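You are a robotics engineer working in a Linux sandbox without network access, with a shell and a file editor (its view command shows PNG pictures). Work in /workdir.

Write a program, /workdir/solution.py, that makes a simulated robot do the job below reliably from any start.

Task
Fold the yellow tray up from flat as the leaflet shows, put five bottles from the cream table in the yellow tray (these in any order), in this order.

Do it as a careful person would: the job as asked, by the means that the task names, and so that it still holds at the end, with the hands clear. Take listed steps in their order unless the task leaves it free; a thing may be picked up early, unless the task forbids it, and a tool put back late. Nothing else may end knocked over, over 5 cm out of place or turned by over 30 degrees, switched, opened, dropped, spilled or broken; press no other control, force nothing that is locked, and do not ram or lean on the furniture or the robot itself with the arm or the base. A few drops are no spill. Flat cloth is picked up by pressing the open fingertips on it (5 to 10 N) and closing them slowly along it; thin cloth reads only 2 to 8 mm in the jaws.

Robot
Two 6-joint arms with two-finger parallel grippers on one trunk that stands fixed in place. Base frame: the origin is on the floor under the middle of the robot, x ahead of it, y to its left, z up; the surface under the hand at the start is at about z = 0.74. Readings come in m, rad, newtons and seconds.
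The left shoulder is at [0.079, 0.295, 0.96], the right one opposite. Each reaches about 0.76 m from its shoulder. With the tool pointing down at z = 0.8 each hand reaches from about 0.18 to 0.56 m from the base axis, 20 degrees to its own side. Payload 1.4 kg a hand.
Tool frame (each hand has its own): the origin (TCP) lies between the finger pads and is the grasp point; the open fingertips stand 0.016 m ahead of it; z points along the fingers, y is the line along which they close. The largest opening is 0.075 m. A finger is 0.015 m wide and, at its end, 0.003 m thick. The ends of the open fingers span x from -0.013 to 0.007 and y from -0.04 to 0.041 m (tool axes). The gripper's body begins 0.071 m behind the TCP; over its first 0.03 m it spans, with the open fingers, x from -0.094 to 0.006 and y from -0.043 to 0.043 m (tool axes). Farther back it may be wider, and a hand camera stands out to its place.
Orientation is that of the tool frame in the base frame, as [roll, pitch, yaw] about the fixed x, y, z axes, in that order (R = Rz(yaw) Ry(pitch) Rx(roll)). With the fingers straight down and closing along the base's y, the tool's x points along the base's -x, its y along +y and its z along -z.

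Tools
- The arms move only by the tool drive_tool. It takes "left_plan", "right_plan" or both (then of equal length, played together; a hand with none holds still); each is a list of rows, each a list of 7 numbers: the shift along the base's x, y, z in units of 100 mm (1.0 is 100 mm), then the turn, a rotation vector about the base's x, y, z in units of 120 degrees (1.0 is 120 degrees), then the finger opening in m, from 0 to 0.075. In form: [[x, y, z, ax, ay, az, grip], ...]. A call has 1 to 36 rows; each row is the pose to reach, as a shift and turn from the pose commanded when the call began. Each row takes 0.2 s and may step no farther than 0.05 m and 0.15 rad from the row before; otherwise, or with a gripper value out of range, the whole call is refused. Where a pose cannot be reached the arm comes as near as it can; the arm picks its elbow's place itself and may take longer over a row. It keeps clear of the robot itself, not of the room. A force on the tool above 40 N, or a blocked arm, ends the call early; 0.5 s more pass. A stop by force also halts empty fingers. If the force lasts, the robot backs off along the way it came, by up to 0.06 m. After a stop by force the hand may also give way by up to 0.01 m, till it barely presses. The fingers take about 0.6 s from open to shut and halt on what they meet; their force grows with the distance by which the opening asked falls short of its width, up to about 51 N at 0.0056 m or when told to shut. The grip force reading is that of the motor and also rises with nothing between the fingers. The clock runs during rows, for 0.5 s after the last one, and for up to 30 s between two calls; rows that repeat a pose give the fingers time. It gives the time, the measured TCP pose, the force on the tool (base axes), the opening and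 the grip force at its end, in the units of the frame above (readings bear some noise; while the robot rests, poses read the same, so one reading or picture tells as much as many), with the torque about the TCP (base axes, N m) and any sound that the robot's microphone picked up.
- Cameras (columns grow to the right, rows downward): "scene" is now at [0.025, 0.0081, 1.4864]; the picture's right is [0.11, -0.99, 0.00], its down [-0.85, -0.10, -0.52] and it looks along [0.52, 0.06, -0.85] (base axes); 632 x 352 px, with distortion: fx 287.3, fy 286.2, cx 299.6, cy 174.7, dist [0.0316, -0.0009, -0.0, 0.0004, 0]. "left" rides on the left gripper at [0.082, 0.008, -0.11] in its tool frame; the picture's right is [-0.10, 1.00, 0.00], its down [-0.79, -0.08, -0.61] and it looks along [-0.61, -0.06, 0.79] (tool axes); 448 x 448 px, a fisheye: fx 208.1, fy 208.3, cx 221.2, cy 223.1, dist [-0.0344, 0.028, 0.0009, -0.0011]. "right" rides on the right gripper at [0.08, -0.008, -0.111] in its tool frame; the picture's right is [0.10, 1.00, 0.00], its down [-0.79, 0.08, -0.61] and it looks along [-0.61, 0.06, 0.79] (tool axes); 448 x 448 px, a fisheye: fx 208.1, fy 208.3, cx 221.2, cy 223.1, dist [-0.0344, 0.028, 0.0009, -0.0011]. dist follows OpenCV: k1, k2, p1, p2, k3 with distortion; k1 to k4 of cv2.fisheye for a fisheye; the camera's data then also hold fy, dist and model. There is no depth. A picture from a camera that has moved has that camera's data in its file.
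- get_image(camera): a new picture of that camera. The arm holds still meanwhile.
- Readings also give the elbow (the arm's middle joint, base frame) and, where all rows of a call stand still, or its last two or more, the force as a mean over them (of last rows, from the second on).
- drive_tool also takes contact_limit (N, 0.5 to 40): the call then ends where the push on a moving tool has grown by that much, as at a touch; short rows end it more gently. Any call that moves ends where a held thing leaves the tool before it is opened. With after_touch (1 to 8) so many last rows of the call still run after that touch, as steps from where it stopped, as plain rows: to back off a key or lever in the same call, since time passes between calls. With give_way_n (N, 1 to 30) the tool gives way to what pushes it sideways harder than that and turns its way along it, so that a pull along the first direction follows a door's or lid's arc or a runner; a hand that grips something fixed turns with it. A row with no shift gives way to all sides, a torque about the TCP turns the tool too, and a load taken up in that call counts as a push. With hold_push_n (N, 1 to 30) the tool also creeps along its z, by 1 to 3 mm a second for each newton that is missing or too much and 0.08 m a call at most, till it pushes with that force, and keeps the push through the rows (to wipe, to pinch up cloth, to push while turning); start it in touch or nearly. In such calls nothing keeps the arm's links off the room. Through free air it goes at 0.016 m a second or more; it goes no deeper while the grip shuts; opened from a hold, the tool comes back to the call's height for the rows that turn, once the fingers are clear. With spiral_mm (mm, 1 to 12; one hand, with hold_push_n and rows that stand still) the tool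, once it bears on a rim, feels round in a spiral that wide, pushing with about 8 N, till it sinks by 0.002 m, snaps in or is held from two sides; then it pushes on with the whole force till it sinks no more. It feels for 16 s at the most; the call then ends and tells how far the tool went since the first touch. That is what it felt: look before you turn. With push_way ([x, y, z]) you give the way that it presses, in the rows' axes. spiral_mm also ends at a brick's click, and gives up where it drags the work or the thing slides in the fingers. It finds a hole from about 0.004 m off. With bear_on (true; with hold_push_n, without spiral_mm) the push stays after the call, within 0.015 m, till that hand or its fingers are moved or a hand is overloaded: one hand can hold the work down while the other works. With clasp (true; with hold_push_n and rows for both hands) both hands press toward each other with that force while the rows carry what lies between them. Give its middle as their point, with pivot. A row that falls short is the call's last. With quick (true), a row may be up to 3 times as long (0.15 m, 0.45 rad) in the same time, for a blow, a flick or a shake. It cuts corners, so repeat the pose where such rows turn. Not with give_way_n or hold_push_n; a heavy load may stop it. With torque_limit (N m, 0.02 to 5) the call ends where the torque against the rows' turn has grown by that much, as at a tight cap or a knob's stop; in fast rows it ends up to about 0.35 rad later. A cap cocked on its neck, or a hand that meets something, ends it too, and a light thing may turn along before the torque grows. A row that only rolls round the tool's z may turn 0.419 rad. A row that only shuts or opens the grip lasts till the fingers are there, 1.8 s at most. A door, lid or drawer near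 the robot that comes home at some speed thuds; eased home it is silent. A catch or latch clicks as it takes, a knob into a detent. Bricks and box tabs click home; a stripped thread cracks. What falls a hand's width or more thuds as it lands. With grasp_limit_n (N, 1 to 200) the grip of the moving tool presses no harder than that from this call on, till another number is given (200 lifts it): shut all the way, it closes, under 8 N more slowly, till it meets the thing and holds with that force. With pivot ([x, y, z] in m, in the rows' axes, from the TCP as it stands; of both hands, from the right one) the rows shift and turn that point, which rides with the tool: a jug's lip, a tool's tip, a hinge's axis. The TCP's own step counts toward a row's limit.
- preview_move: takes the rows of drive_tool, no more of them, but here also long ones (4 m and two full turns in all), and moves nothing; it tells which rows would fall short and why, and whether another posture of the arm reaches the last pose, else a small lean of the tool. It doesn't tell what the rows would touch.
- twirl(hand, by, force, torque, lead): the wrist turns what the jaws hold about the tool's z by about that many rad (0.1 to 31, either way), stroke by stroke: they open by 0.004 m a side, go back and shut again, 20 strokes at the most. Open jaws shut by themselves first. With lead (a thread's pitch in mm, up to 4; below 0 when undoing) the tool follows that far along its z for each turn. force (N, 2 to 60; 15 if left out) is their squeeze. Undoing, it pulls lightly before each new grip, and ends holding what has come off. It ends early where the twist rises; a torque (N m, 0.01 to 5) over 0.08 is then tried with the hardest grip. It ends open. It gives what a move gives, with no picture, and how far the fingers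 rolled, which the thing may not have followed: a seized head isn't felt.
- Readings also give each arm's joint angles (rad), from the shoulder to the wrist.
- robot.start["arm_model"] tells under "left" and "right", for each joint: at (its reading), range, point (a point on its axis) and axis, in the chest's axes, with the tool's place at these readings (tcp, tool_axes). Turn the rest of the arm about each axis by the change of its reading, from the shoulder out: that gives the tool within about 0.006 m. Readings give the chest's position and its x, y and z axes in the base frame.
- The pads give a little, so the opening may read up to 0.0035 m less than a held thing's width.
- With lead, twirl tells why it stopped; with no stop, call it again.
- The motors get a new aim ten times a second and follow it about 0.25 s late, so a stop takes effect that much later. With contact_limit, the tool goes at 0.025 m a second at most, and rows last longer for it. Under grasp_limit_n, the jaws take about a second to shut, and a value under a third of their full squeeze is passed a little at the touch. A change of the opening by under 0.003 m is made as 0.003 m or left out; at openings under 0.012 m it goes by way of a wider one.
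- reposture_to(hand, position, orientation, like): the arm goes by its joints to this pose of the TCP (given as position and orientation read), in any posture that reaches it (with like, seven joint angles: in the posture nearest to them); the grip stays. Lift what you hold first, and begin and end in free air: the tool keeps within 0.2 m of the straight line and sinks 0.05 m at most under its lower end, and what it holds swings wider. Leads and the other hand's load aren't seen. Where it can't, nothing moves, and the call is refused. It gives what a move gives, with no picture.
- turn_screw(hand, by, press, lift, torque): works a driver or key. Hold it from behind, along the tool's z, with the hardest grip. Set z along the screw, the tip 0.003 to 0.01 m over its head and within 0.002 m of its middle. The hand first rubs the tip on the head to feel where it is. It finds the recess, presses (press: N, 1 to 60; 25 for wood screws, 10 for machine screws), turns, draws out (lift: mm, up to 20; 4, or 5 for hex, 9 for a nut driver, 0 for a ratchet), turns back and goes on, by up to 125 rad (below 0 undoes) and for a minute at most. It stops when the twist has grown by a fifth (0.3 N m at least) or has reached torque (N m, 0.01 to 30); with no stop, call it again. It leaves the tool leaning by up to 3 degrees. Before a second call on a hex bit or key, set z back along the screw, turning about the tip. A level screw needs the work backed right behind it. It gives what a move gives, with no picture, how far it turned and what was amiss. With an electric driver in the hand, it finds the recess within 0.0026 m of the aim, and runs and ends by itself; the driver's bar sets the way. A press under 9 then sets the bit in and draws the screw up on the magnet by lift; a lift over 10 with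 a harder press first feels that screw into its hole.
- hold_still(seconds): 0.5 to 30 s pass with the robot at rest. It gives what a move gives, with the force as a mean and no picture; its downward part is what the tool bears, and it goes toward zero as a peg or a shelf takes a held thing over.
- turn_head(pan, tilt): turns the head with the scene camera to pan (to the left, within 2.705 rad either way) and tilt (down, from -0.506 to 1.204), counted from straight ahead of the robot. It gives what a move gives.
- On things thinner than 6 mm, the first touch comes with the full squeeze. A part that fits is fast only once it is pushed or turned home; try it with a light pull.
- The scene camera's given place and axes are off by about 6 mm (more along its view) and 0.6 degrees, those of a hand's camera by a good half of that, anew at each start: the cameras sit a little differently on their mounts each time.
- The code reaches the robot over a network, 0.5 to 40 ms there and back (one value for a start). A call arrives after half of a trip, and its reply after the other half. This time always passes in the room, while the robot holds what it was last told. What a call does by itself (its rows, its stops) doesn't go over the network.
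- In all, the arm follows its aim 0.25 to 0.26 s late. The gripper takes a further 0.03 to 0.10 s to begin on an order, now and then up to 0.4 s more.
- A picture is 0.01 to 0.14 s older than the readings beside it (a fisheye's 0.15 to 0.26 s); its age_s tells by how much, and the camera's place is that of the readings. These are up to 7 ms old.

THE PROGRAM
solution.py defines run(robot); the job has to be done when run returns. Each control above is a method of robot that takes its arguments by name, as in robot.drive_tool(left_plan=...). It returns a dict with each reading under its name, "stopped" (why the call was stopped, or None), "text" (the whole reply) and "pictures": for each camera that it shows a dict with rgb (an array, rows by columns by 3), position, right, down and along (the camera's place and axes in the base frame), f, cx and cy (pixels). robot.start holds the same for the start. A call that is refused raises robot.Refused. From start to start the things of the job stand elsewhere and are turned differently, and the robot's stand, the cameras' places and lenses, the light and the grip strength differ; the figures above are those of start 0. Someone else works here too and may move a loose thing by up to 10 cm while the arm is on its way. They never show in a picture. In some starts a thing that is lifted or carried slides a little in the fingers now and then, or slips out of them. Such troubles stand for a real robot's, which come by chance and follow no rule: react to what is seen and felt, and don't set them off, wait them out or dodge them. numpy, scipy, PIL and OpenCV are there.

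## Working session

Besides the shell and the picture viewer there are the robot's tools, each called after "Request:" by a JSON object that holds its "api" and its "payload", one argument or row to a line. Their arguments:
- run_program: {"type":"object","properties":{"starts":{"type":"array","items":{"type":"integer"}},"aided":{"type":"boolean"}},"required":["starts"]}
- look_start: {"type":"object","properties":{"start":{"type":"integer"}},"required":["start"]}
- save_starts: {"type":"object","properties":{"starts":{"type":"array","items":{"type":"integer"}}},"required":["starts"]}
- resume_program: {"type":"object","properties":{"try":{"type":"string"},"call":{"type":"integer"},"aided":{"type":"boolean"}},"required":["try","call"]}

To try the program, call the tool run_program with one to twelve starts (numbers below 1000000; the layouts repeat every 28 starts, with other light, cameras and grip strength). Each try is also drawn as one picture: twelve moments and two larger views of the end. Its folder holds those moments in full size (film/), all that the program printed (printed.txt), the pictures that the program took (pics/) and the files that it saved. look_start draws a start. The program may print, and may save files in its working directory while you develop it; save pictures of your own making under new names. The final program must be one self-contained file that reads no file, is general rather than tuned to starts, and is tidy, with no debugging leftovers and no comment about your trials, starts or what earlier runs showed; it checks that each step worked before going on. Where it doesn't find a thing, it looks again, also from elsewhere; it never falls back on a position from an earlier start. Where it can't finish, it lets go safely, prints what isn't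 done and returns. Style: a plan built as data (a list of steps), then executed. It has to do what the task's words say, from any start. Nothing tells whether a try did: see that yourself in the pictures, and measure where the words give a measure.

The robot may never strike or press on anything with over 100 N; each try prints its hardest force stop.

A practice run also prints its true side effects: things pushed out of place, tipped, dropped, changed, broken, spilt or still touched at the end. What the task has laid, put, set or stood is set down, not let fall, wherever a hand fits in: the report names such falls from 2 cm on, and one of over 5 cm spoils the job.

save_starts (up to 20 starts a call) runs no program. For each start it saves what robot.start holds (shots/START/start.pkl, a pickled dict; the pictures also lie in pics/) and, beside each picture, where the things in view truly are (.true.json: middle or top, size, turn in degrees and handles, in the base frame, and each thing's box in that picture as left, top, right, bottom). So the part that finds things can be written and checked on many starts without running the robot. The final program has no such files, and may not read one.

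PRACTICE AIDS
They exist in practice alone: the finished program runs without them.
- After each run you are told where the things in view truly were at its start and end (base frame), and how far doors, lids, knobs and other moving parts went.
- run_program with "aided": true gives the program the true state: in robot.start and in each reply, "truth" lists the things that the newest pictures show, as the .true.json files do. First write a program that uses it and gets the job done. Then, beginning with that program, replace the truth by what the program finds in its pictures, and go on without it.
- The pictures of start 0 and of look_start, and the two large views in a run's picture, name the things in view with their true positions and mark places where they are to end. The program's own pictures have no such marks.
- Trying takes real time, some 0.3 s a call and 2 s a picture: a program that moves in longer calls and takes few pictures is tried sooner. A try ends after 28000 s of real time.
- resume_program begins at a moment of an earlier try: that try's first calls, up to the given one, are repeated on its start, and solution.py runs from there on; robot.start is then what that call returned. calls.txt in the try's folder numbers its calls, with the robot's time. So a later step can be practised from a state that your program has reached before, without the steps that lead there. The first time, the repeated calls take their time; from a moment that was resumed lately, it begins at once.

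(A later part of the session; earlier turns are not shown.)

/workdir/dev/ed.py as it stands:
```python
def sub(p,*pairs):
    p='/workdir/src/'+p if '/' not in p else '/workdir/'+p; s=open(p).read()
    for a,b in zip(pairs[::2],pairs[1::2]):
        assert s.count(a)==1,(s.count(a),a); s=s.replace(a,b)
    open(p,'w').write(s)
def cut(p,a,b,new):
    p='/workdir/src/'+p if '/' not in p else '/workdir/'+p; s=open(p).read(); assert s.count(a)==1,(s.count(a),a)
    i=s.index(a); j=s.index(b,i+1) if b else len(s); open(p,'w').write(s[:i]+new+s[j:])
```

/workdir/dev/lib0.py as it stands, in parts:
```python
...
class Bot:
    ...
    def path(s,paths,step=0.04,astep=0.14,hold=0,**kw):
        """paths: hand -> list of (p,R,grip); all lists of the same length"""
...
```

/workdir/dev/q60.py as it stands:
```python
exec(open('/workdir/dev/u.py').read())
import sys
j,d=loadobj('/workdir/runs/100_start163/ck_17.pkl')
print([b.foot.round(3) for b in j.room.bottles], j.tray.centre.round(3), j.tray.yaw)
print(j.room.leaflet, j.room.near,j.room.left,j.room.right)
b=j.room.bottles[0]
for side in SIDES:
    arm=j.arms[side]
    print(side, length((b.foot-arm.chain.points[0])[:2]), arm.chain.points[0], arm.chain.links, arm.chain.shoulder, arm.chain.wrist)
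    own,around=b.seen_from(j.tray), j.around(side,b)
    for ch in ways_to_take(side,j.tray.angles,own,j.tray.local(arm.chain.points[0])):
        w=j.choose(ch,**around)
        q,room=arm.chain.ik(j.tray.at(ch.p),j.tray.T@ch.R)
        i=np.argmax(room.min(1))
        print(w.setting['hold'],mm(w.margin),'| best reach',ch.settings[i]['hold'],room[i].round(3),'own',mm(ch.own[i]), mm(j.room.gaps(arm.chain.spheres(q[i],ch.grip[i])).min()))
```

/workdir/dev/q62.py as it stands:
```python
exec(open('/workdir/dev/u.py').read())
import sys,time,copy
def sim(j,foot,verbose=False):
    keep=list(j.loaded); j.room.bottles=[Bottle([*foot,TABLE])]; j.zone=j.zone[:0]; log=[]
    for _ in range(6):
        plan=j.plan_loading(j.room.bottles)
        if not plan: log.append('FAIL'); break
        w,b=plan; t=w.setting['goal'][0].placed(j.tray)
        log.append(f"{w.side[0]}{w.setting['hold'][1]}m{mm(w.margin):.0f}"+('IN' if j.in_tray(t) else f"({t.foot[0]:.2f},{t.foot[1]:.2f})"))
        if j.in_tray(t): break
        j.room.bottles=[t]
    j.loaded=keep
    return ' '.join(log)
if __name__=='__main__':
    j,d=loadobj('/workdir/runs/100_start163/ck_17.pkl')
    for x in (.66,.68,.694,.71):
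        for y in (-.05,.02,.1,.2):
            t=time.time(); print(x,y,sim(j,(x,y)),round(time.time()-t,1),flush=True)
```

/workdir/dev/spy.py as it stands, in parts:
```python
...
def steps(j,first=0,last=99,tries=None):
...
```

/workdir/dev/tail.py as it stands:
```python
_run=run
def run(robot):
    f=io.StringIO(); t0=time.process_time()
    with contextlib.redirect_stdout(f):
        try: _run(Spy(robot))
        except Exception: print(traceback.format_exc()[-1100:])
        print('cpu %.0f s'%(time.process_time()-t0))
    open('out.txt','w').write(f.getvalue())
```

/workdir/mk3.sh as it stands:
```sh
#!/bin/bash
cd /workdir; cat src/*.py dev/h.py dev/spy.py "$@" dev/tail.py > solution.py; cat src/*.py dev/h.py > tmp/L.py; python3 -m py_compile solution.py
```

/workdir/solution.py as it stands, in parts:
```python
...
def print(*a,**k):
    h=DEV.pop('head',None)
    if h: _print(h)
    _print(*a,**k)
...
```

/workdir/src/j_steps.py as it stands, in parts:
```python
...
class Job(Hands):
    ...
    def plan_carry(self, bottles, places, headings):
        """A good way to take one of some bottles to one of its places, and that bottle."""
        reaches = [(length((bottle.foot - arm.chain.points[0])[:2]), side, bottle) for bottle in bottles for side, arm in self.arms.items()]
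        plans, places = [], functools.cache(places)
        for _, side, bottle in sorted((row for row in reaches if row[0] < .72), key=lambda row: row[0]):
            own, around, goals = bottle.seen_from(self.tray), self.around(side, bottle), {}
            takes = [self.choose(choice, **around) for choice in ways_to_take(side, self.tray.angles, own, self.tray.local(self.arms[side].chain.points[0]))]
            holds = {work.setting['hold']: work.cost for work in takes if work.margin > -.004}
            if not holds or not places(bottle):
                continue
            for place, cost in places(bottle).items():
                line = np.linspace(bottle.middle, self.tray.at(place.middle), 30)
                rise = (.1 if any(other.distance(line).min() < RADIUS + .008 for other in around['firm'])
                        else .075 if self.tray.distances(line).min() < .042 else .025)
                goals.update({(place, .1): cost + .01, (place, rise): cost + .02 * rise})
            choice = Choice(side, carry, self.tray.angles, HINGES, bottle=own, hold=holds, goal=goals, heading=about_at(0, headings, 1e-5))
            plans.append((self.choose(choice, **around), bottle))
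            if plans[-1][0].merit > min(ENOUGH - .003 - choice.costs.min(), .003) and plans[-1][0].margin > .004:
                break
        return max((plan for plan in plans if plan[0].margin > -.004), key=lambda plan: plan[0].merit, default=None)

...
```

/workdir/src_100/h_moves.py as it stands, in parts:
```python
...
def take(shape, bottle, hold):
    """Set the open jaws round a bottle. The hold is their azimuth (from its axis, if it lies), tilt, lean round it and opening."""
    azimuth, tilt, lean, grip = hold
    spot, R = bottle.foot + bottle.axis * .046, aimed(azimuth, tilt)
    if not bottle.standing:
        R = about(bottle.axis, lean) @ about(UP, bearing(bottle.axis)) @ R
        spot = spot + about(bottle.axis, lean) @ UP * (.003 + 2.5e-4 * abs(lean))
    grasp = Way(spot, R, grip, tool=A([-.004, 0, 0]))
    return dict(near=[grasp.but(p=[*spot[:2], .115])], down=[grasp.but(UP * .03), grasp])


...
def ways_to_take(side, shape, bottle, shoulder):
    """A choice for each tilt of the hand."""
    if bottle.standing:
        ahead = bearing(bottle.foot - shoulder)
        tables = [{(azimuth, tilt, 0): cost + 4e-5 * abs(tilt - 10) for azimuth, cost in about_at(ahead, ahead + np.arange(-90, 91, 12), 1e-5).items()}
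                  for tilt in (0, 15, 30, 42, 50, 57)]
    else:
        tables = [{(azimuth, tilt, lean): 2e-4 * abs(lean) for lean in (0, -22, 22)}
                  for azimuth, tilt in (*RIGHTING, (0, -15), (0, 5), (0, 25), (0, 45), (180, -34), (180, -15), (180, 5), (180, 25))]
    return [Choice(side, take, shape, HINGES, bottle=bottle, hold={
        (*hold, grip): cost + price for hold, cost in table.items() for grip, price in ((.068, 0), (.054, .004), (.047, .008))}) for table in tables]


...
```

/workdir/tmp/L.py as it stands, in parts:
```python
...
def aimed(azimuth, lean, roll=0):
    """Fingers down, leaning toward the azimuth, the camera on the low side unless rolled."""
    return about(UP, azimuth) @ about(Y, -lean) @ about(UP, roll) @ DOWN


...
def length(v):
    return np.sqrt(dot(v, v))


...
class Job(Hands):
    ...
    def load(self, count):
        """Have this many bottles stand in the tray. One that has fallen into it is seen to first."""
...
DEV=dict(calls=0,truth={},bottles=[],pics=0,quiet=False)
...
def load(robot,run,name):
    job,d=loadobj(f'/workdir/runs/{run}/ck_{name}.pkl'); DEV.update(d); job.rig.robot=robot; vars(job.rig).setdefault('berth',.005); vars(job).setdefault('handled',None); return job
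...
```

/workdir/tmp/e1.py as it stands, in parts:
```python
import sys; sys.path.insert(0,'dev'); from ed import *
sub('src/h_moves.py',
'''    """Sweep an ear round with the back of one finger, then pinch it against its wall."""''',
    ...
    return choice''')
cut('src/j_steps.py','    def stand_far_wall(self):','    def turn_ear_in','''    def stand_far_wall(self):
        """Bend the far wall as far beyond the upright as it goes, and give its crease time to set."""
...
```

```bash
cd /workdir && python3 - <<'E'
import sys; sys.path.insert(0,'dev')
from ed import *
sub('src/h_moves.py',
"    spot, R = bottle.foot + bottle.axis * .046, aimed(azimuth, tilt)\n",
"    spot, R = bottle.foot + bottle.axis * np.interp(tilt, [57, 63], [.046, .055]), aimed(azimuth, tilt)\n",
"for tilt in (0, 15, 30, 42, 50, 57)]","for tilt in (0, 15, 30, 42, 50, 57, 63)]")
sub('src/j_steps.py',"if row[0] < .72)","if row[0] < .74)")
E
./mk3.sh dev/z3.py; python3 dev/q60.py 2>&1 | grep -v Deprec | cut -c1-200; sed -i 's/for x in (.66,.68,.694,.71)/for x in (.68,.694,.71,.725)/' dev/q62.py; python3 dev/q62.py 2>&1 | grep -v Deprec; cat dev/z3.py; grep -n "def load" -A16 dev/h.py
```

```text
[array([0.694, 0.02 , 0.74 ])] [0.462 0.166 0.74 ] -5.038980678522751
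(array([[1., 0.],
       [0., 1.]]), array([ 0.7528, -0.1406,  0.    ]), array([0.9108, 0.2948, 1.02  ])) 0.3487895676446262 0.5757159418065865 -0.20828405819341422
left 0.6928016340665449 [0.0601 0.3    0.9192] [np.float64(0.2640295627638732), np.float64(0.25227194163374494), np.float64(0.07402532974736116)] (np.float64(0.020024984795000474), np.float64(0.9601))
(np.float64(71.15989949178369), 0, 0, 0.068) -178.0 | best reach (np.float64(71.15989949178369), 0, 0, 0.068) [-1.78  -1.714 -1.678] own 52.0 143.0
(np.float64(-12.840100508216313), 15, 0, 0.068) -154.4 | best reach (np.float64(-12.840100508216313), 15, 0, 0.068) [-1.544 -1.475 -1.436] own 50.0 127.0
(np.float64(-12.840100508216313), 30, 0, 0.068) -91.2 | best reach (np.float64(-12.840100508216313), 30, 0, 0.068) [-0.912 -0.844 -0.809] own 34.8 96.3
(np.float64(-12.840100508216313), 42, 0, 0.068) -42.4 | best reach (np.float64(-12.840100508216313), 42, 0, 0.068) [-0.424 -0.366 -0.341] own 8.8 73.6
(np.float64(-12.840100508216313), 50, 0, 0.068) -12.2 | best reach (np.float64(-12.840100508216313), 50, 0, 0.068) [-0.122 -0.076 -0.061] own -0.8 48.9
(np.float64(-24.840100508216313), 57, 0, 0.068) 2.5 | best reach (np.float64(-12.840100508216313), 57, 0, 0.068) [0.117 0.149 0.152] own -1.0 48.5
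(np.float64(-24.840100508216313), 63, 0, 0.068) -3.4 | best reach (np.float64(-12.840100508216313), 63, 0, 0.068) [0.298 0.313 0.31 ] own -3.4 51.5
right 0.7096367959357525 [ 0.0599 -0.3     0.9192] [np.float64(0.26399305011417545), np.float64(0.2522088867256124), np.float64(0.07396890279265339)] (np.float64(0.02004719471835401), np.float64(0.960
(np.float64(121.80182990564869), 0, 0, 0.068) -194.6 | best reach (np.float64(121.80182990564869), 0, 0, 0.068) [-1.946 -1.881 -1.846] own 52.0 59.7
(np.float64(37.80182990564869), 15, 0, 0.068) -170.9 | best reach (np.float64(37.80182990564869), 15, 0, 0.068) [-1.709 -1.642 -1.604] own 50.0 93.4
(np.float64(37.80182990564869), 30, 0, 0.068) -107.7 | best reach (np.float64(37.80182990564869), 30, 0, 0.068) [-1.077 -1.011 -0.977] own 47.1 91.5
(np.float64(37.80182990564869), 42, 0, 0.068) -59.0 | best reach (np.float64(37.80182990564869), 42, 0, 0.068) [-0.59  -0.534 -0.509] own 39.9 80.7
(np.float64(37.80182990564869), 50, 0, 0.068) -28.9 | best reach (np.float64(37.80182990564869), 50, 0, 0.068) [-0.289 -0.244 -0.23 ] own 20.0 56.3
(np.float64(37.80182990564869), 57, 0, 0.068) -5.0 | best reach (np.float64(37.80182990564869), 57, 0, 0.068) [-0.05  -0.02  -0.017] own 2.5 41.8
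(np.float64(25.801829905648688), 63, 0, 0.068) -3.4 | best reach (np.float64(37.80182990564869), 63, 0, 0.068) [0.13  0.145 0.141] own -3.4 44.9
0.68 -0.05 r50m8(0.44,-0.13) l30m-1IN 3.9
0.68 0.02 r57m2(0.42,-0.09) l30m-1IN 3.0
0.68 0.1 l50m6(0.38,-0.03) l15m4IN 3.0
0.68 0.2 l50m8(0.54,0.33) l15m4IN 2.2
0.694 -0.05 r57m2(0.44,-0.13) l30m-1IN 3.2
0.694 0.02 l57m2(0.44,-0.13) l30m-1IN 2.2
0.694 0.1 l50m7(0.48,0.35) l15m4IN 1.6
0.694 0.2 l50m8(0.54,0.33) l15m4IN 2.3
0.71 -0.05 r57m2(0.44,-0.13) l30m-1IN 2.4
0.71 0.02 r63m-4(0.44,-0.13) l30m-1IN 3.3
0.71 0.1 l57m2(0.48,0.35) l15m4IN 1.9
0.71 0.2 l50m6(0.54,0.33) l15m4IN 1.6
0.725 -0.05 r63m-3(0.44,-0.13) l30m-1IN 1.8
0.725 0.02 l63m-3(0.44,-0.13) l30m-1IN 2.1
0.725 0.1 l57m2(0.48,0.35) l15m4IN 2.0
0.725 0.2 l50m6(0.48,0.35) l15m4IN 2.8
def run(robot):
    j=Job(robot); DEV['loud']=True; DEV['keep']=True; steps(j)
11:def loadobj(f):
12-    memo={}
13-    def fix(o):
14-        if isinstance(o,dict):
15-            if id(o) in memo: return memo[id(o)]
16-            if '__fn__' in o: return globals()[o['__fn__']]
17-            d={k:fix(v) for k,v in o.items()}
18-            if '__cls__' in d: C=globals()[d.pop('__cls__')]; x=C.__new__(C); x.__dict__.update(d); d=x
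19-            memo[id(o)]=d; return d
20-        if isinstance(o,list): return [fix(v) for v in o]
21-        if isinstance(o,tuple): return tuple(fix(v) for v in o)
22-        return o
23-    raw=pickle.load(open(f,'rb')); return fix(raw)
24-def dumpobj(o,f):
25-    with open(f,'wb') as h: _P(h).dump(o)
26-TN={('wall',1):'front wall',('wall',-1):'back wall'}
27-for _e,_s in((1,'right'),(-1,'left')): TN.update({('ear',1,_e):_s+' front ear',('ear',-1,_e):_s+' back ear',('outer',_e):_s+' outer wall',('top',_e):_s+' wall top',('inner',_e):_s+' inner wall'})
--
54:def load(robot,run,name):
55-    job,d=loadobj(f'/workdir/runs/{run}/ck_{name}.pkl'); DEV.update(d); job.rig.robot=robot; vars(job.rig).setdefault('berth',.005); vars(job).setdefault('handled',None); return job
56-def slim(cam):
57-    c=Camera.__new__(Camera); c.__dict__={k:v for k,v in cam.__dict__.items() if k not in('light','yellow','card','hues','hidden')}; return c
58-def fat(c):
59-    arms=c.arms; c.read_colours(); c.arms=arms; c.hidden|=arms; return c
60-def keep(job,cams,name):
61-    dumpobj(dict(cams=[slim(c) for c in cams],tray=job.tray,room=job.room,truth=truth(),all=DEV['truth'],bottles=DEV['bottles'],arms=job.rig.arms,hinges=DEV.get('hinges')),f'x_{name}.pkl')
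62-def resync(j,call):
63-    j.rig.note(j.rig.robot.start); DEV['calls']=call
64-    for a in j.arms.values(): a.order=a.read; a.goal=a.joints(); a.force=NO_FORCE; a.in_step=False; a.grip=a.width
```

```bash
cd /workdir && sed -i 's/np.interp(tilt, \[57, 63\], \[.046, .055\])/np.interp(tilt, [57, 63], [.046, .056])/' src/h_moves.py && ./res.sh 100_start163 17
```

```text
CHECKPOINT 17 call 412
```

Request:
{"api": "resume_program", "payload": {
  "try": "100_start163",
  "call": 412,
  "aided": true
}}

```text
start 163: the program ran to its end; ended at 1155 s after 21 calls; force stops 0; side effects: none; picture: runs/101_start163/film.png
truly, at the start (base frame, m): yellow tray middle [0.553, 0.248, 0.741], turned 63.0 degrees; bottle middle [0.458, 0.464, 0.778], turned -107.0 degrees; yellow tray inside top [0.549, 0.25, 0.743], turned 63.0 degrees; bottle middle [0.639, 0.47, 0.778], turned 113.0 degrees; bottle middle [0.531, 0.491, 0.778], turned 14.0 degrees; bottle middle [0.485, -0.09, 0.778], turned -147.0 degrees; bottle middle [0.682, 0.025, 0.778], turned -123.0 degrees; yellow tray left inner wall middle [0.466, 0.077, 0.741], turned to 0.0 degrees (shut 90.0, open 0.0); yellow tray left back ear middle [0.407, 0.164, 0.741], turned to 0.0 degrees (shut 90.0, open 0.0); yellow tray left wall top middle [0.478, 0.101, 0.741], turned to 0.0 degrees (shut 90.0, open 0.0); yellow tray back wall middle [0.469, 0.29, 0.741], turned to 0.0 degrees (shut 90.0, open 0.0); yellow tray left outer wall middle [0.491, 0.125, 0.741], turned to 0.0 degrees (shut 90.0, open 0.0); deer card middle [0.403, -0.302, 0.824], turned -90.0 degrees; yellow tray left front ear middle [0.571, 0.081, 0.741], turned to 0.0 degrees (shut 90.0, open 0.0); yellow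 tray right back ear middle [0.534, 0.415, 0.741], turned to 0.0 degrees (shut 90.0, open 0.0); yellow tray right outer wall middle [0.614, 0.371, 0.741], turned to 0.0 degrees (shut 90.0, open 0.0)
truly, at the end (base frame, m): yellow tray middle [0.453, 0.168, 0.741], turned 85.0 degrees; bottle middle [0.429, 0.235, 0.781], turned -180.0 degrees; yellow tray inside top [0.449, 0.168, 0.743], turned 85.0 degrees; bottle middle [0.41, 0.114, 0.781], turned 25.0 degrees; bottle middle [0.472, 0.235, 0.781], turned 138.0 degrees; bottle middle [0.475, 0.1, 0.781], turned 134.0 degrees; bottle middle [0.45, 0.174, 0.781], turned -121.0 degrees; deer card middle [0.403, -0.302, 0.824], turned -90.0 degrees; yellow tray back wall middle [0.384, 0.174, 0.766], turned to 90.6 degrees (shut 90.0, open 0.0); yellow tray right wall top middle [0.462, 0.278, 0.789], turned to 91.8 degrees (shut 90.0, open 0.0); fish card middle [0.465, -0.38, 0.824], turned -90.0 degrees; yellow tray right inner wall middle [0.462, 0.274, 0.766], turned to 87.3 degrees (shut 90.0, open 0.0); yellow tray right outer wall middle [0.462, 0.281, 0.766], turned to 89.4 degrees (shut 90.0, open 0.0); yellow tray left wall top middle [0.444, 0.058, 0.789], turned to 94.2 degrees (shut 90.0, open 0.0); yellow tray left inner wall middle [0.444, 0.062, 0.765], turned to 84.9 degrees (shut 90.0, open 0.0); yellow tray front wall middle [0.522, 0.162, 0.766], turned to 89.4 degrees (shut 90.0, open 0.0)
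truly, parts that move: yellow tray left inner wall turns from 90 (shut) to 0 (open) degrees: 0 at the start, 0 to 109.9 on the way, 84.9 at the end; yellow tray left back ear turns from 90 (shut) to 0 (open) degrees: 0 at the start, 0 to 127.7 on the way, 89.6 at the end; yellow tray left wall top turns from 90 (shut) to 0 (open) degrees: 0 at the start, 0 to 99.9 on the way, 94.2 at the end; yellow tray back wall turns from 90 (shut) to 0 (open) degrees: 0 at the start, 0 to 91.6 on the way, 90.6 at the end; yellow tray left outer wall turns from 90 (shut) to 0 (open) degrees: 0 at the start, -0.1 to 90.6 on the way, 89.4 at the end; yellow tray left front ear turns from 90 (shut) to 0 (open) degrees: 0 at the start, -1.1 to 133.8 on the way, 89.6 at the end; yellow tray right back ear turns from 90 (shut) to 0 (open) degrees: 0 at the start, 0 to 136.6 on the way, 89.6 at the end; yellow tray right outer wall turns from 90 (shut) to 0 (open) degrees: 0 at the start, -0.1 to 90.7 on the way, 89.4 at the end
```

```bash
cd /workdir && cut -c1-200 runs/101_start163/out.txt | tail -30; cat > dev/zr.py <<'F'
_wt=ways_to_take
def ways_to_take(side, shape, bottle, shoulder):
    c=_wt(side, shape, bottle, shoulder)
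    return c[-1:] if bottle.standing and length((bottle.foot-shoulder)[:2])>.67 else c
def run(robot):
    j=load(robot,'100_start163','17'); DEV['loud']=True; DEV["tries"]=2; steps(j,17+1,99)
F
./mk3.sh dev/zr.py
```

```text
## 18 put bottle 5 in the tray t=1098.1
 > 412 right carry {'hold': [25.802, 63.0, 0.0, 0.068], 'goal': ([0.007, -0.295, 0.0], 'S', 0.025), 'heading': 0.0} m-2 [0.694 0.02 ] 
   go 416 lag [ 1.1 -0.4  2. ] f [ 0.6  0.5 -0.6] w 0.0675 
   go 417 lag [1.5 0.3 1.5] f [-0.1  0.1 -0.3] w 0.0372 
   go 418 lag [-1.  -0.8 -0. ] f [ 1.9  0.4 -0.8] w 0.0372 
   go 419 lag [-1.4 -2.2 -1.1] f [ 1.5  0.4 -4. ] w 0.0372 
   go 420 lag [-0.9 -1.7 -0.1] f [ 1.   0.4 -1.1] w 0.052 
 > 420 left carry {'hold': [-49.101, 30.0, 0.0, 0.068], 'goal': ([0.0, 0.0, 0.003], 'S', 0.1), 'heading': -20} m-1 [ 0.444 -0.128] 
   go 424 lag [-2.9 -1.   0. ] f [0.1 0.3 0.6] w 0.067 
   go 425 lag [-2.7 -0.5 -5.1] f [-0.8  1.1  2.5] w 0.0372 
   go 426 lag [-0.2 -0.2 -1.2] f [-0.3  0.2  1.8] w 0.0372 
  fit 427 OK [[136, 109]] moved [0.7 2.6] 0.2  | 
   go 428 lag [-3.1  0.4 -3.8] f [-0.8  0.2  0.2] w 0.037 
   go 429 lag [-1.7  0.6 -0.6] f [-0.  -0.   0.4] w 0.052 
CHECKPOINT 18 call 429
## 19 take the hands clear and check the result t=1150.8
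  fit 433 OK [[90, 68], [110, 90], [136, 91]] moved [ 2.  -1.8] -0.5  | 
  bottles [[0.44, 0.23], [0.46, 0.17], [0.49, 0.1]]
  loaded [[-28.0, 64.0], [-2.0, 4.0], [-27.0, -64.0], [27.0, 64.0], [30.0, -67.0]]
CHECKPOINT 19 call 433
ALL DONE t 1154.5 mishaps 0
cpu 5 s
```

Request:
{"api": "resume_program", "payload": {
  "try": "100_start163",
  "call": 412,
  "aided": true
}}

```text
start 163: the program ran to its end; ended at 1155 s after 21 calls; force stops 0; side effects: none; picture: runs/102_start163/film.png
truly, at the start (base frame, m): yellow tray middle [0.553, 0.248, 0.741], turned 63.0 degrees; bottle middle [0.458, 0.464, 0.778], turned -107.0 degrees; yellow tray inside top [0.549, 0.25, 0.743], turned 63.0 degrees; bottle middle [0.639, 0.47, 0.778], turned 113.0 degrees; bottle middle [0.531, 0.491, 0.778], turned 14.0 degrees; bottle middle [0.485, -0.09, 0.778], turned -147.0 degrees; bottle middle [0.682, 0.025, 0.778], turned -123.0 degrees; yellow tray left inner wall middle [0.466, 0.077, 0.741], turned to 0.0 degrees (shut 90.0, open 0.0); yellow tray left back ear middle [0.407, 0.164, 0.741], turned to 0.0 degrees (shut 90.0, open 0.0); yellow tray left wall top middle [0.478, 0.101, 0.741], turned to 0.0 degrees (shut 90.0, open 0.0); yellow tray back wall middle [0.469, 0.29, 0.741], turned to 0.0 degrees (shut 90.0, open 0.0); yellow tray left outer wall middle [0.491, 0.125, 0.741], turned to 0.0 degrees (shut 90.0, open 0.0); deer card middle [0.403, -0.302, 0.824], turned -90.0 degrees; yellow tray left front ear middle [0.571, 0.081, 0.741], turned to 0.0 degrees (shut 90.0, open 0.0); yellow tray right back ear middle [0.534, 0.415, 0.741], turned to 0.0 degrees (shut 90.0, open 0.0); yellow tray right outer wall middle [0.614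, 0.371, 0.741], turned to 0.0 degrees (shut 90.0, open 0.0)
truly, at the end (base frame, m): yellow tray middle [0.453, 0.168, 0.741], turned 85.0 degrees; bottle middle [0.431, 0.231, 0.781], turned 175.0 degrees; yellow tray inside top [0.449, 0.168, 0.743], turned 85.0 degrees; bottle middle [0.41, 0.114, 0.781], turned 25.0 degrees; bottle middle [0.472, 0.235, 0.781], turned 138.0 degrees; bottle middle [0.475, 0.1, 0.781], turned 134.0 degrees; bottle middle [0.449, 0.173, 0.781], turned -122.0 degrees; deer card middle [0.403, -0.302, 0.824], turned -90.0 degrees; yellow tray back wall middle [0.384, 0.174, 0.766], turned to 90.6 degrees (shut 90.0, open 0.0); yellow tray right wall top middle [0.462, 0.278, 0.789], turned to 91.8 degrees (shut 90.0, open 0.0); fish card middle [0.465, -0.38, 0.824], turned -90.0 degrees; yellow tray right inner wall middle [0.462, 0.274, 0.766], turned to 87.3 degrees (shut 90.0, open 0.0); yellow tray right outer wall middle [0.462, 0.281, 0.766], turned to 89.4 degrees (shut 90.0, open 0.0); yellow tray left wall top middle [0.444, 0.058, 0.789], turned to 94.2 degrees (shut 90.0, open 0.0); yellow tray left inner wall middle [0.444, 0.062, 0.765], turned to 84.9 degrees (shut 90.0, open 0.0); yellow tray front wall middle [0.522, 0.162, 0.766], turned to 89.4 degrees (shut 90.0, open 0.0)
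truly, parts that move: yellow tray left inner wall turns from 90 (shut) to 0 (open) degrees: 0 at the start, 0 to 84.9 on the way, 84.9 at the end; yellow tray left back ear turns from 90 (shut) to 0 (open) degrees: 0 at the start, 0 to 0 on the way, 0 at the end; yellow tray left wall top turns from 90 (shut) to 0 (open) degrees: 0 at the start, 0 to 94.2 on the way, 94.2 at the end; yellow tray back wall turns from 90 (shut) to 0 (open) degrees: 0 at the start, 0 to 90.7 on the way, 90.6 at the end; yellow tray left outer wall turns from 90 (shut) to 0 (open) degrees: 0 at the start, 0 to 89.4 on the way, 89.4 at the end; yellow tray left front ear turns from 90 (shut) to 0 (open) degrees: 0 at the start, 0 to 0 on the way, 0 at the end; yellow tray right back ear turns from 90 (shut) to 0 (open) degrees: 0 at the start, 0 to 0 on the way, 0 at the end; yellow tray right outer wall turns from 90 (shut) to 0 (open) degrees: 0 at the start, 0 to 89.4 on the way, 89.4 at the end
```

```bash
cd /workdir && cat src/*.py > solution.py && python3 -m py_compile solution.py && cp solution.py old/final_103.py && wc solution.py && python3 - <<'E'
import ast,re,collections
s=open('/workdir/solution.py').read(); t=ast.parse(s)
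names=collections.Counter(re.findall(r'[A-Za-z_]\w*',s))
for n in ast.walk(t):
    if isinstance(n,(ast.FunctionDef,ast.ClassDef)) and names[n.name]<2 and not n.name.startswith('__'): print('unused def',n.name)
    if isinstance(n,ast.Name) and isinstance(n.ctx,ast.Store) and names[n.id]<2: print('unused name',n.id,n.lineno)
    if isinstance(n,ast.Attribute) and isinstance(n.ctx,ast.Store) and names[n.attr]<2: print('unused attr',n.attr,n.lineno)
    if isinstance(n,(ast.Import,ast.ImportFrom)):
        for a in n.names:
            if names[a.asname or a.name]<2: print('unused import',a.name)
print(max(map(len,s.split('\n'))))
E
grep -nE "print\(|open\(|truth|pickle|DEV|trial|layout" solution.py; head -30 solution.py
```

```text
  2160  14060 113340 solution.py
unused def run
unused def at_height
157
702:    trials = [tray.folded(shape).frames() for shape in shapes]
707:        evidence = (camera.card - 1 + grown(card, 1)) * (1 - camera.hidden) * (1 - silhouette(camera, trials[0], ~MOVES[hinge])) * area
709:                   + .5 * Edges(camera, frames, 4 if camera.fisheye else 1.5, MOVES[hinge]).score() for frames in trials]
2155:            print(f'{PLAN[index][0]}: {trouble}')
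2160:    print('Not done:', '; '.join(name for name, *_ in PLAN[index:]))
"""Fold a roll-end card tray up from flat and stand five bottles in it."""
import contextlib
import functools
import itertools
import math
import re

import cv2
import numpy as np
from scipy.ndimage import map_coordinates
from scipy.optimize import least_squares
from scipy.spatial.transform import Rotation

A = np.array
X, Y, UP = np.eye(3)
DOWN = np.diag([-1., 1., -1.])
SIDES = ('left', 'right')
OTHER = {'left': 'right', 'right': 'left'}


class Trouble(Exception):
    """A step did not go as planned."""


# ---------------------------------------------------------------- geometry

def unit(v):
    v = A(v, float)
    return v / length(v)[..., None]
```

```bash
cd /workdir && grep -n "at_height" -r src dev/h.py dev/spy.py dev/tail.py; grep -n "def at_height" -B6 -A8 src/c_cam.py; grep -n "def guess" -A22 src/f_sight.py
```

```text
src/c_cam.py:66:    def at_height(self, pixels, z):
60-            v = np.concatenate([xy * (np.sin(angle) / r)[..., None], np.cos(angle)[..., None]], -1)
61-        else:
62-            xy = cv2.undistortPoints(xy.reshape(-1, 1, 2), np.eye(3), self.dist).reshape(xy.shape)
63-            v = unit(np.concatenate([xy, np.ones_like(xy[..., :1])], -1))
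64-        return v @ self.R.T
65-
66:    def at_height(self, pixels, z):
67-        rays = self.rays(pixels)
68-        return self.p + rays * ((z - self.p[2]) / rays[..., 2])[..., None]
69-
70-
71-def ramp(value, low, high):
72-    return np.clip((value - low) / (high - low), 0, 1)
73-
74-
88:def guess(tray, cameras, hinge):
89-    """Try a crease at all angles and keep the one that the pictures bear out best; in doubt, the one expected.
90-
91-    An end that was rolled in before is tried shut and at all stages of springing open."""
92-    shapes = [{hinge: angle} for angle in np.arange(-4, 93, 4.)]
93-    if hinge[0] == 'outer' and tray.angles['top', hinge[1]] > CURLED:
94-        shapes = [end_shape(hinge[1], outer, *curl) for outer in range(12, 73, 6) for curl in ((12, 4), (45, 8), (56, 62))]
95-        shapes.append({**end_shape(hinge[1], 90, 72, 107), ('wall', 1): 88, ('wall', -1): 89})
96-    trials = [tray.folded(shape).frames() for shape in shapes]
97-    scores = A([-.15 * abs(shape[hinge] - tray.angles[hinge]) for shape in shapes])
98-    for camera in cameras:
99-        card = cv2.morphologyEx((camera.card > .5).astype(np.uint8), cv2.MORPH_CLOSE, np.ones((7, 7), np.uint8))
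100-        area = (np.linalg.norm(tray.centre - camera.p) / camera.f[0]) ** 2 / 2e-5
101-        evidence = (camera.card - 1 + grown(card, 1)) * (1 - camera.hidden) * (1 - silhouette(camera, trials[0], ~MOVES[hinge])) * area
102-        scores += [evidence[silhouette(camera, frames, MOVES[hinge]) > 0].sum()
103-                   + .5 * Edges(camera, frames, 4 if camera.fisheye else 1.5, MOVES[hinge]).score() for frames in trials]
104-    tray.angles.update(shapes[np.argmax(scores)])
105-
106-
107-class Map:
108-    """A grid over the table's plane, rows along x and columns along y."""
109-
110-    def __init__(self, low, high, z, cell):
```

```bash
cd /workdir && python3 - <<'E'
import sys; sys.path.insert(0,'dev')
from ed import *
sub('src/c_cam.py','''
    def at_height(self, pixels, z):
        rays = self.rays(pixels)
        return self.p + rays * ((z - self.p[2]) / rays[..., 2])[..., None]
''','')
sub('src/f_sight.py','    trials = [','    candidates = [','trials[0]','candidates[0]','for frames in trials]','for frames in candidates]')
E
grep -n "\.rays(" src/*.py; cat src/*.py > solution.py && python3 -m py_compile solution.py && cp solution.py old/final_103.py; sed -n 20,70p src/c_cam.py
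```

```text
        smooth = cv2.GaussianBlur(self.rgb.astype(np.float32), (0, 0), .6)
        red, green, blue = np.moveaxis(smooth, -1, 0)
        self.light = (red + green) / 2
        self.yellow = self.light - blue
        self.card = ramp(self.yellow / (self.light + 8), .38, .53) * (green > .58 * red) * (red > .9 * green)
        self.hues = [3 * (red - green) / (red + green + 30), 2 * self.yellow / (self.light + blue + 30), .6 * np.log(self.light + 10)]
        dark = ((smooth.max(2) < 95) & (np.ptp(smooth, axis=2) < 16)).astype(np.uint8)
        self.hidden = grown(cv2.morphologyEx(dark, cv2.MORPH_OPEN, np.ones((7, 7), np.uint8)), 2)
        self.arms = np.zeros_like(dark)

    def hide(self, centres, radii):
        """Mark what lies behind these spheres."""
        distances = np.linalg.norm(centres - self.p, axis=1)
        ahead = (centres - self.p) @ self.R[:, 2] > .15 * distances
        for pixel, radius in zip(self.project(centres[ahead]), (self.f[0] * radii / distances)[ahead]):
            cv2.circle(self.arms, tuple(int(c) for c in pixel), int(radius + 2), 1, -1)
        self.hidden |= self.arms

    def project(self, points, p=None, R=None):
        """Pixels of points, seen from the camera's place or from another."""
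        v = (A(points, float) - (self.p if p is None else p)) @ (self.R if R is None else R)
        d = self.dist
        if self.fisheye:
            r = np.hypot(v[..., 0], v[..., 1]) + 1e-12
            angle = np.minimum(np.arctan2(r, v[..., 2]), 1.7)
            xy = v[..., :2] * (angle * np.polyval([*d[3::-1], 1], angle ** 2) / r)[..., None]
        else:
            x, y = np.moveaxis(np.clip(v[..., :2] / np.maximum(v[..., 2:], 1e-3), -3, 3), -1, 0)
            r = x * x + y * y
            k = 1 + r * (d[0] + r * (d[1] + r * d[4]))
            xy = np.stack([x * k + 2 * d[2] * x * y + d[3] * (r + 2 * x * x),
                           y * k + 2 * d[3] * x * y + d[2] * (r + 2 * y * y)], -1)
        return xy * self.f + self.centre

    def rays(self, pixels):
        xy = (A(pixels, float) - self.centre) / self.f
        if self.fisheye:
            r = angle = np.hypot(xy[..., 0], xy[..., 1]) + 1e-12
            for _ in range(12):
                angle = r / np.polyval([*self.dist[3::-1], 1], angle ** 2)
            v = np.concatenate([xy * (np.sin(angle) / r)[..., None], np.cos(angle)[..., None]], -1)
        else:
            xy = cv2.undistortPoints(xy.reshape(-1, 1, 2), np.eye(3), self.dist).reshape(xy.shape)
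            v = unit(np.concatenate([xy, np.ones_like(xy[..., :1])], -1))
        return v @ self.R.T


def ramp(value, low, high):
    return np.clip((value - low) / (high - low), 0, 1)
```

```bash
cd /workdir && grep -n "\.rays\|at_height" src/*.py dev/h.py dev/spy.py dev/tail.py; python3 - <<'E'
import sys; sys.path.insert(0,'dev')
from ed import *
cut('src/c_cam.py','\n    def rays(self, pixels):','\n\ndef ramp','')
E
sed -n 48,60p src/c_cam.py; cat src/*.py > solution.py && python3 -m py_compile solution.py && cp solution.py old/final_103.py; python3 - <<'E'
import ast,re,collections
s=open('/workdir/solution.py').read(); t=ast.parse(s)
attrs=collections.Counter(n.attr for n in ast.walk(t) if isinstance(n,ast.Attribute) and isinstance(n.ctx,ast.Load))
loads=collections.Counter(n.id for n in ast.walk(t) if isinstance(n,ast.Name) and isinstance(n.ctx,ast.Load))
for c in t.body:
    if isinstance(c,ast.ClassDef):
        for f in c.body:
            if isinstance(f,ast.FunctionDef) and not f.name.startswith('__') and not attrs[f.name]: print('method',c.name,f.name)
    if isinstance(c,ast.FunctionDef) and not loads[c.name]: print('func',c.name)
for n in ast.walk(t):
    if isinstance(n,ast.Attribute) and isinstance(n.ctx,ast.Store) and not attrs[n.attr]: print('attr',n.attr,n.lineno)
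    if isinstance(n,ast.FunctionDef):
        used={m.id for m in ast.walk(n) if isinstance(m,ast.Name) and isinstance(m.ctx,ast.Load)}
        for m in ast.walk(n):
            if isinstance(m,ast.Name) and isinstance(m.ctx,ast.Store) and m.id not in used and m.id!='_': print('local',n.name,m.id)
        for a in n.args.args:
            if a.arg not in used and a.arg not in('self','shape'): print('arg',n.name,a.arg)
import builtins
defined={n.id for n in ast.walk(t) if isinstance(n,ast.Name) and isinstance(n.ctx,ast.Store)}|{n.name for n in ast.walk(t) if isinstance(n,(ast.FunctionDef,ast.ClassDef))}|{n.arg for n in ast.walk(t) if isinstance(n,ast.arg)}|set(dir(builtins))|{a.asname or a.name for n in ast.walk(t) if isinstance(n,(ast.Import,ast.ImportFrom)) for a in n.names}|{n.name for n in ast.walk(t) if isinstance(n,ast.ExceptHandler)}
print('undefined',set(loads)-defined)
E
```

```text
            r = x * x + y * y
            k = 1 + r * (d[0] + r * (d[1] + r * d[4]))
            xy = np.stack([x * k + 2 * d[2] * x * y + d[3] * (r + 2 * x * x),
                           y * k + 2 * d[3] * x * y + d[2] * (r + 2 * y * y)], -1)
        return xy * self.f + self.centre


def ramp(value, low, high):
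    return np.clip((value - low) / (high - low), 0, 1)


def grown(mask, cells):
    return cv2.dilate(mask.astype(np.uint8), cv2.getStructuringElement(cv2.MORPH_ELLIPSE, (2 * cells + 1,) * 2))
func run
undefined set()
```

Request:
{"api": "run_program", "payload": {
  "starts": [168,173,177,182,183,184,185,188,191,193,194,195],
  "aided": false
}}

```text
start 168: the program ran to its end; ended at 852 s after 346 calls; force stops 1, the hardest at 40 N; side effects: none; picture: runs/103_start168/film.png
truly, at the start (base frame, m): yellow tray middle [0.451, 0.109, 0.741], turned 118.0 degrees; bottle middle [0.394, 0.347, 0.778], turned -95.0 degrees; yellow tray inside top [0.448, 0.107, 0.743], turned 118.0 degrees; bottle middle [0.499, -0.203, 0.778], turned -56.0 degrees; bottle middle [0.438, 0.415, 0.778], turned -27.0 degrees; bottle middle [0.624, 0.343, 0.778], turned 54.0 degrees; bottle middle [0.379, -0.2, 0.778], turned 156.0 degrees; yellow tray right inner wall middle [0.362, 0.278, 0.741], turned to 0.0 degrees (shut 90.0, open 0.0); yellow tray right wall top middle [0.374, 0.255, 0.741], turned to 0.0 degrees (shut 90.0, open 0.0); yellow tray right outer wall middle [0.387, 0.231, 0.741], turned to 0.0 degrees (shut 90.0, open 0.0); yellow tray right front ear middle [0.467, 0.276, 0.741], turned to 0.0 degrees (shut 90.0, open 0.0); yellow tray right back ear middle [0.305, 0.19, 0.741], turned to 0.0 degrees (shut 90.0, open 0.0); yellow tray back wall middle [0.369, 0.065, 0.741], turned to 0.0 degrees (shut 90.0, open 0.0); yellow tray left back ear middle [0.436, -0.058, 0.741], turned to 0.0 degrees (shut 90.0, open 0.0); yellow tray front wall middle [0.534, 0.153, 0.741], turned to 0.0 degrees (shut 90.0, open 0.0); yellow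 tray left outer wall middle [0.516, -0.013, 0.741], turned to 0.0 degrees (shut 90.0, open 0.0)
truly, at the end (base frame, m): yellow tray middle [0.401, 0.095, 0.741], turned 73.0 degrees; bottle middle [0.397, 0.16, 0.781], turned -111.0 degrees; yellow tray inside top [0.397, 0.096, 0.743], turned 73.0 degrees; bottle middle [0.355, 0.043, 0.781], turned 127.0 degrees; bottle middle [0.405, 0.024, 0.781], turned -80.0 degrees; bottle middle [0.405, 0.089, 0.781], turned -11.0 degrees; bottle middle [0.439, 0.15, 0.781], turned 18.0 degrees; deer card middle [0.353, -0.402, 0.824], turned -90.0 degrees; yellow tray right wall top middle [0.434, 0.2, 0.79], turned to 90.1 degrees (shut 90.0, open 0.0); yellow tray back wall middle [0.335, 0.116, 0.766], turned to 90.6 degrees (shut 90.0, open 0.0); yellow tray right outer wall middle [0.435, 0.204, 0.766], turned to 89.4 degrees (shut 90.0, open 0.0); yellow tray right inner wall middle [0.432, 0.197, 0.766], turned to 89.1 degrees (shut 90.0, open 0.0); fish card middle [0.415, -0.48, 0.824], turned -90.0 degrees; yellow tray left wall top middle [0.368, -0.01, 0.79], turned to 89.1 degrees (shut 90.0, open 0.0); yellow tray left outer wall middle [0.367, -0.013, 0.766], turned to 89.4 degrees (shut 90.0, open 0.0); yellow tray front wall middle [0.467, 0.074, 0.766], turned to 89.4 degrees (shut 90.0, open 0.0)
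truly, parts that move: yellow tray right inner wall turns from 90 (shut) to 0 (open) degrees: 0 at the start, 0 to 111.5 on the way, 89.1 at the end; yellow tray right wall top turns from 90 (shut) to 0 (open) degrees: 0 at the start, 0 to 98.9 on the way, 90.1 at the end; yellow tray right outer wall turns from 90 (shut) to 0 (open) degrees: 0 at the start, 0 to 90.9 on the way, 89.4 at the end; yellow tray right front ear turns from 90 (shut) to 0 (open) degrees: 0 at the start, -2.8 to 130.7 on the way, 89.6 at the end; yellow tray right back ear turns from 90 (shut) to 0 (open) degrees: 0 at the start, 0 to 135.5 on the way, 89.6 at the end; yellow tray back wall turns from 90 (shut) to 0 (open) degrees: 0 at the start, 0 to 91.6 on the way, 90.6 at the end; yellow tray left back ear turns from 90 (shut) to 0 (open) degrees: 0 at the start, 0 to 128.4 on the way, 89.6 at the end; yellow tray front wall turns from 90 (shut) to 0 (open) degrees: 0 at the start, 0 to 139.6 on the way, 89.4 at the end

start 173: the program ran to its end; ended at 861 s after 347 calls; force stops 0; side effects: none; picture: runs/103_start173/film.png
truly, at the start (base frame, m): yellow tray middle [0.384, 0.14, 0.741], turned -87.0 degrees; bottle middle [0.409, -0.113, 0.778], turned -175.0 degrees; yellow tray inside top [0.388, 0.14, 0.743], turned -87.0 degrees; bottle middle [0.388, 0.408, 0.778], turned -83.0 degrees; bottle middle [0.463, 0.42, 0.778], turned 2.0 degrees; bottle middle [0.623, -0.166, 0.778], turned -101.0 degrees; bottle middle [0.62, 0.413, 0.778], turned 54.0 degrees; yellow tray right front ear middle [0.299, -0.005, 0.741], turned to 0.0 degrees (shut 90.0, open 0.0); yellow tray left front ear middle [0.286, 0.276, 0.741], turned to 0.0 degrees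 (shut 90.0, open 0.0); yellow tray right wall top middle [0.392, -0.024, 0.741], turned to 0.0 degrees (shut 90.0, open 0.0); yellow tray right inner wall middle [0.394, -0.051, 0.741], turned to 0.0 degrees (shut 90.0, open 0.0); yellow tray right outer wall middle [0.391, 0.003, 0.741], turned to 0.0 degrees (shut 90.0, open 0.0); yellow tray left outer wall middle [0.378, 0.278, 0.741], turned to 0.0 degrees (shut 90.0, open 0.0); yellow tray left wall top middle [0.376, 0.305, 0.741], turned to 0.0 degrees (shut 90.0, open 0.0); yellow tray left inner wall middle [0.375, 0.332, 0.741], turned to 0.0 degrees (shut 90.0, open 0.0); yellow tray front wall middle [0.291, 0.136, 0.741], turned to -0.0 degrees (shut 90.0, open 0.0)
truly, at the end (base frame, m): yellow tray middle [0.427, 0.119, 0.741], turned -108.0 degrees; bottle middle [0.417, 0.188, 0.781], turned -113.0 degrees; yellow tray inside top [0.431, 0.117, 0.743], turned -108.0 degrees; bottle middle [0.382, 0.066, 0.781], turned 144.0 degrees; bottle middle [0.425, 0.116, 0.781], turned -27.0 degrees; bottle middle [0.466, 0.177, 0.781], turned -1.0 degrees; bottle middle [0.434, 0.046, 0.781], turned -93.0 degrees; deer card middle [0.353, -0.352, 0.824], turned -90.0 degrees; yellow tray front wall middle [0.361, 0.14, 0.766], turned to 89.9 degrees (shut 90.0, open 0.0); yellow tray left wall top middle [0.461, 0.224, 0.789], turned to 91.0 degrees (shut 90.0, open 0.0); fish card middle [0.415, -0.43, 0.824], turned -90.0 degrees; yellow tray left inner wall middle [0.459, 0.22, 0.766], turned to 88.2 degrees (shut 90.0, open 0.0); yellow tray left outer wall middle [0.462, 0.227, 0.766], turned to 89.4 degrees (shut 90.0, open 0.0); yellow tray right wall top middle [0.393, 0.014, 0.789], turned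 to 90.7 degrees (shut 90.0, open 0.0); yellow tray back wall middle [0.493, 0.098, 0.766], turned to 89.4 degrees (shut 90.0, open 0.0); yellow tray right inner wall middle [0.394, 0.017, 0.766], turned to 88.5 degrees (shut 90.0, open 0.0)
truly, parts that move: yellow tray right front ear turns from 90 (shut) to 0 (open) degrees: 0 at the start, 0 to 128.9 on the way, 89.6 at the end; yellow tray left front ear turns from 90 (shut) to 0 (open) degrees: 0 at the start, 0 to 135.3 on the way, 89.6 at the end; yellow tray right wall top turns from 90 (shut) to 0 (open) degrees: 0 at the start, -0.2 to 99.7 on the way, 90.7 at the end; yellow tray right inner wall turns from 90 (shut) to 0 (open) degrees: 0 at the start, 0 to 111.6 on the way, 88.5 at the end; yellow tray right outer wall turns from 90 (shut) to 0 (open) degrees: 0 at the start, 0 to 90.6 on the way, 89.4 at the end; yellow tray left outer wall turns from 90 (shut) to 0 (open) degrees: 0 at the start, 0 to 90.6 on the way, 89.4 at the end; yellow tray left wall top turns from 90 (shut) to 0 (open) degrees: 0 at the start, 0 to 99.3 on the way, 91 at the end; yellow tray left inner wall turns from 90 (shut) to 0 (open) degrees: 0 at the start, 0 to 109.2 on the way, 88.2 at the end

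start 177: the program ran to its end; ended at 814 s after 331 calls; force stops 0; side effects: none; picture: runs/103_start177/film.png
truly, at the start (base frame, m): yellow tray middle [0.536, 0.055, 0.741], turned -67.0 degrees; bottle middle [0.419, 0.28, 0.778], turned -86.0 degrees; yellow tray inside top [0.539, 0.056, 0.743], turned -67.0 degrees; bottle middle [0.67, -0.165, 0.778], turned -109.0 degrees; bottle middle [0.612, 0.3, 0.778], turned 98.0 degrees; bottle middle [0.501, -0.253, 0.778], turned -158.0 degrees; bottle middle [0.513, 0.314, 0.778], turned -30.0 degrees; deer card middle [0.403, -0.452, 0.824], turned -90.0 degrees; fish card middle [0.465, -0.53, 0.824], turned -90.0 degrees; yellow tray left front ear middle [0.396, 0.148, 0.741], turned to 0.0 degrees (shut 90.0, open 0.0); yellow tray left inner wall middle [0.461, 0.231, 0.741], turned to 0.0 degrees (shut 90.0, open 0.0); car card middle [0.521, -0.608, 0.824], turned -90.0 degrees; yellow tray left wall top middle [0.471, 0.207, 0.741], turned to 0.0 degrees (shut 90.0, open 0.0); yellow tray left outer wall middle [0.482, 0.181, 0.741], turned to 0.0 degrees (shut 90.0, open 0.0); yellow tray left back ear middle [0.565, 0.22, 0.741], turned to 0.0 degrees (shut 90.0, open 0.0); yellow tray front wall middle [0.45, 0.019, 0.741], turned to 0.0 degrees (shut 90.0, open 0.0)
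truly, at the end (base frame, m): yellow tray middle [0.476, -0.02, 0.741], turned -109.0 degrees; bottle middle [0.469, 0.045, 0.781], turned -96.0 degrees; yellow tray inside top [0.48, -0.022, 0.743], turned -109.0 degrees; bottle middle [0.428, -0.071, 0.781], turned -176.0 degrees; bottle middle [0.477, -0.014, 0.781], turned -65.0 degrees; bottle middle [0.514, 0.032, 0.781], turned 64.0 degrees; bottle middle [0.482, -0.089, 0.781], turned -159.0 degrees; deer card middle [0.403, -0.452, 0.824], turned -90.0 degrees; yellow tray right wall top middle [0.44, -0.125, 0.79], turned to 89.5 degrees (shut 90.0, open 0.0); yellow tray right outer wall middle [0.439, -0.128, 0.766], turned to 89.4 degrees (shut 90.0, open 0.0); yellow tray right inner wall middle [0.441, -0.121, 0.766], turned to 89.6 degrees (shut 90.0, open 0.0); yellow tray left wall top middle [0.512, 0.084, 0.789], turned to 91.0 degrees (shut 90.0, open 0.0); fish card middle [0.465, -0.53, 0.824], turned -90.0 degrees; yellow tray left outer wall middle [0.513, 0.087, 0.766], turned to 89.4 degrees (shut 90.0, open 0.0); yellow tray left inner wall middle [0.511, 0.08, 0.766], turned to 88.1 degrees (shut 90.0, open 0.0); yellow tray front wall middle [0.411, 0.002, 0.766], turned to 90.6 degrees (shut 90.0, open 0.0)
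truly, parts that move: yellow tray left front ear turns from 90 (shut) to 0 (open) degrees: 0 at the start, 0 to 131.4 on the way, 89.6 at the end; yellow tray left inner wall turns from 90 (shut) to 0 (open) degrees: 0 at the start, 0 to 111.1 on the way, 88.1 at the end; yellow tray left wall top turns from 90 (shut) to 0 (open) degrees: 0 at the start, 0 to 99.7 on the way, 91 at the end; yellow tray left outer wall turns from 90 (shut) to 0 (open) degrees: 0 at the start, 0 to 90.6 on the way, 89.4 at the end; yellow tray left back ear turns from 90 (shut) to 0 (open) degrees: 0 at the start, -2.3 to 132.7 on the way, 89.6 at the end; yellow tray front wall turns from 90 (shut) to 0 (open) degrees: 0 at the start, 0 to 91.6 on the way, 90.6 at the end; yellow tray right front ear turns from 90 (shut) to 0 (open) degrees: 0 at the start, 0 to 130.3 on the way, 89.6 at the end; yellow tray back wall turns from 90 (shut) to 0 (open) degrees: 0 at the start, 0 to 139.3 on the way, 89.4 at the end

start 182: the program ran to its end; ended at 879 s after 343 calls; force stops 0; side effects: none; picture: runs/103_start182/film.png
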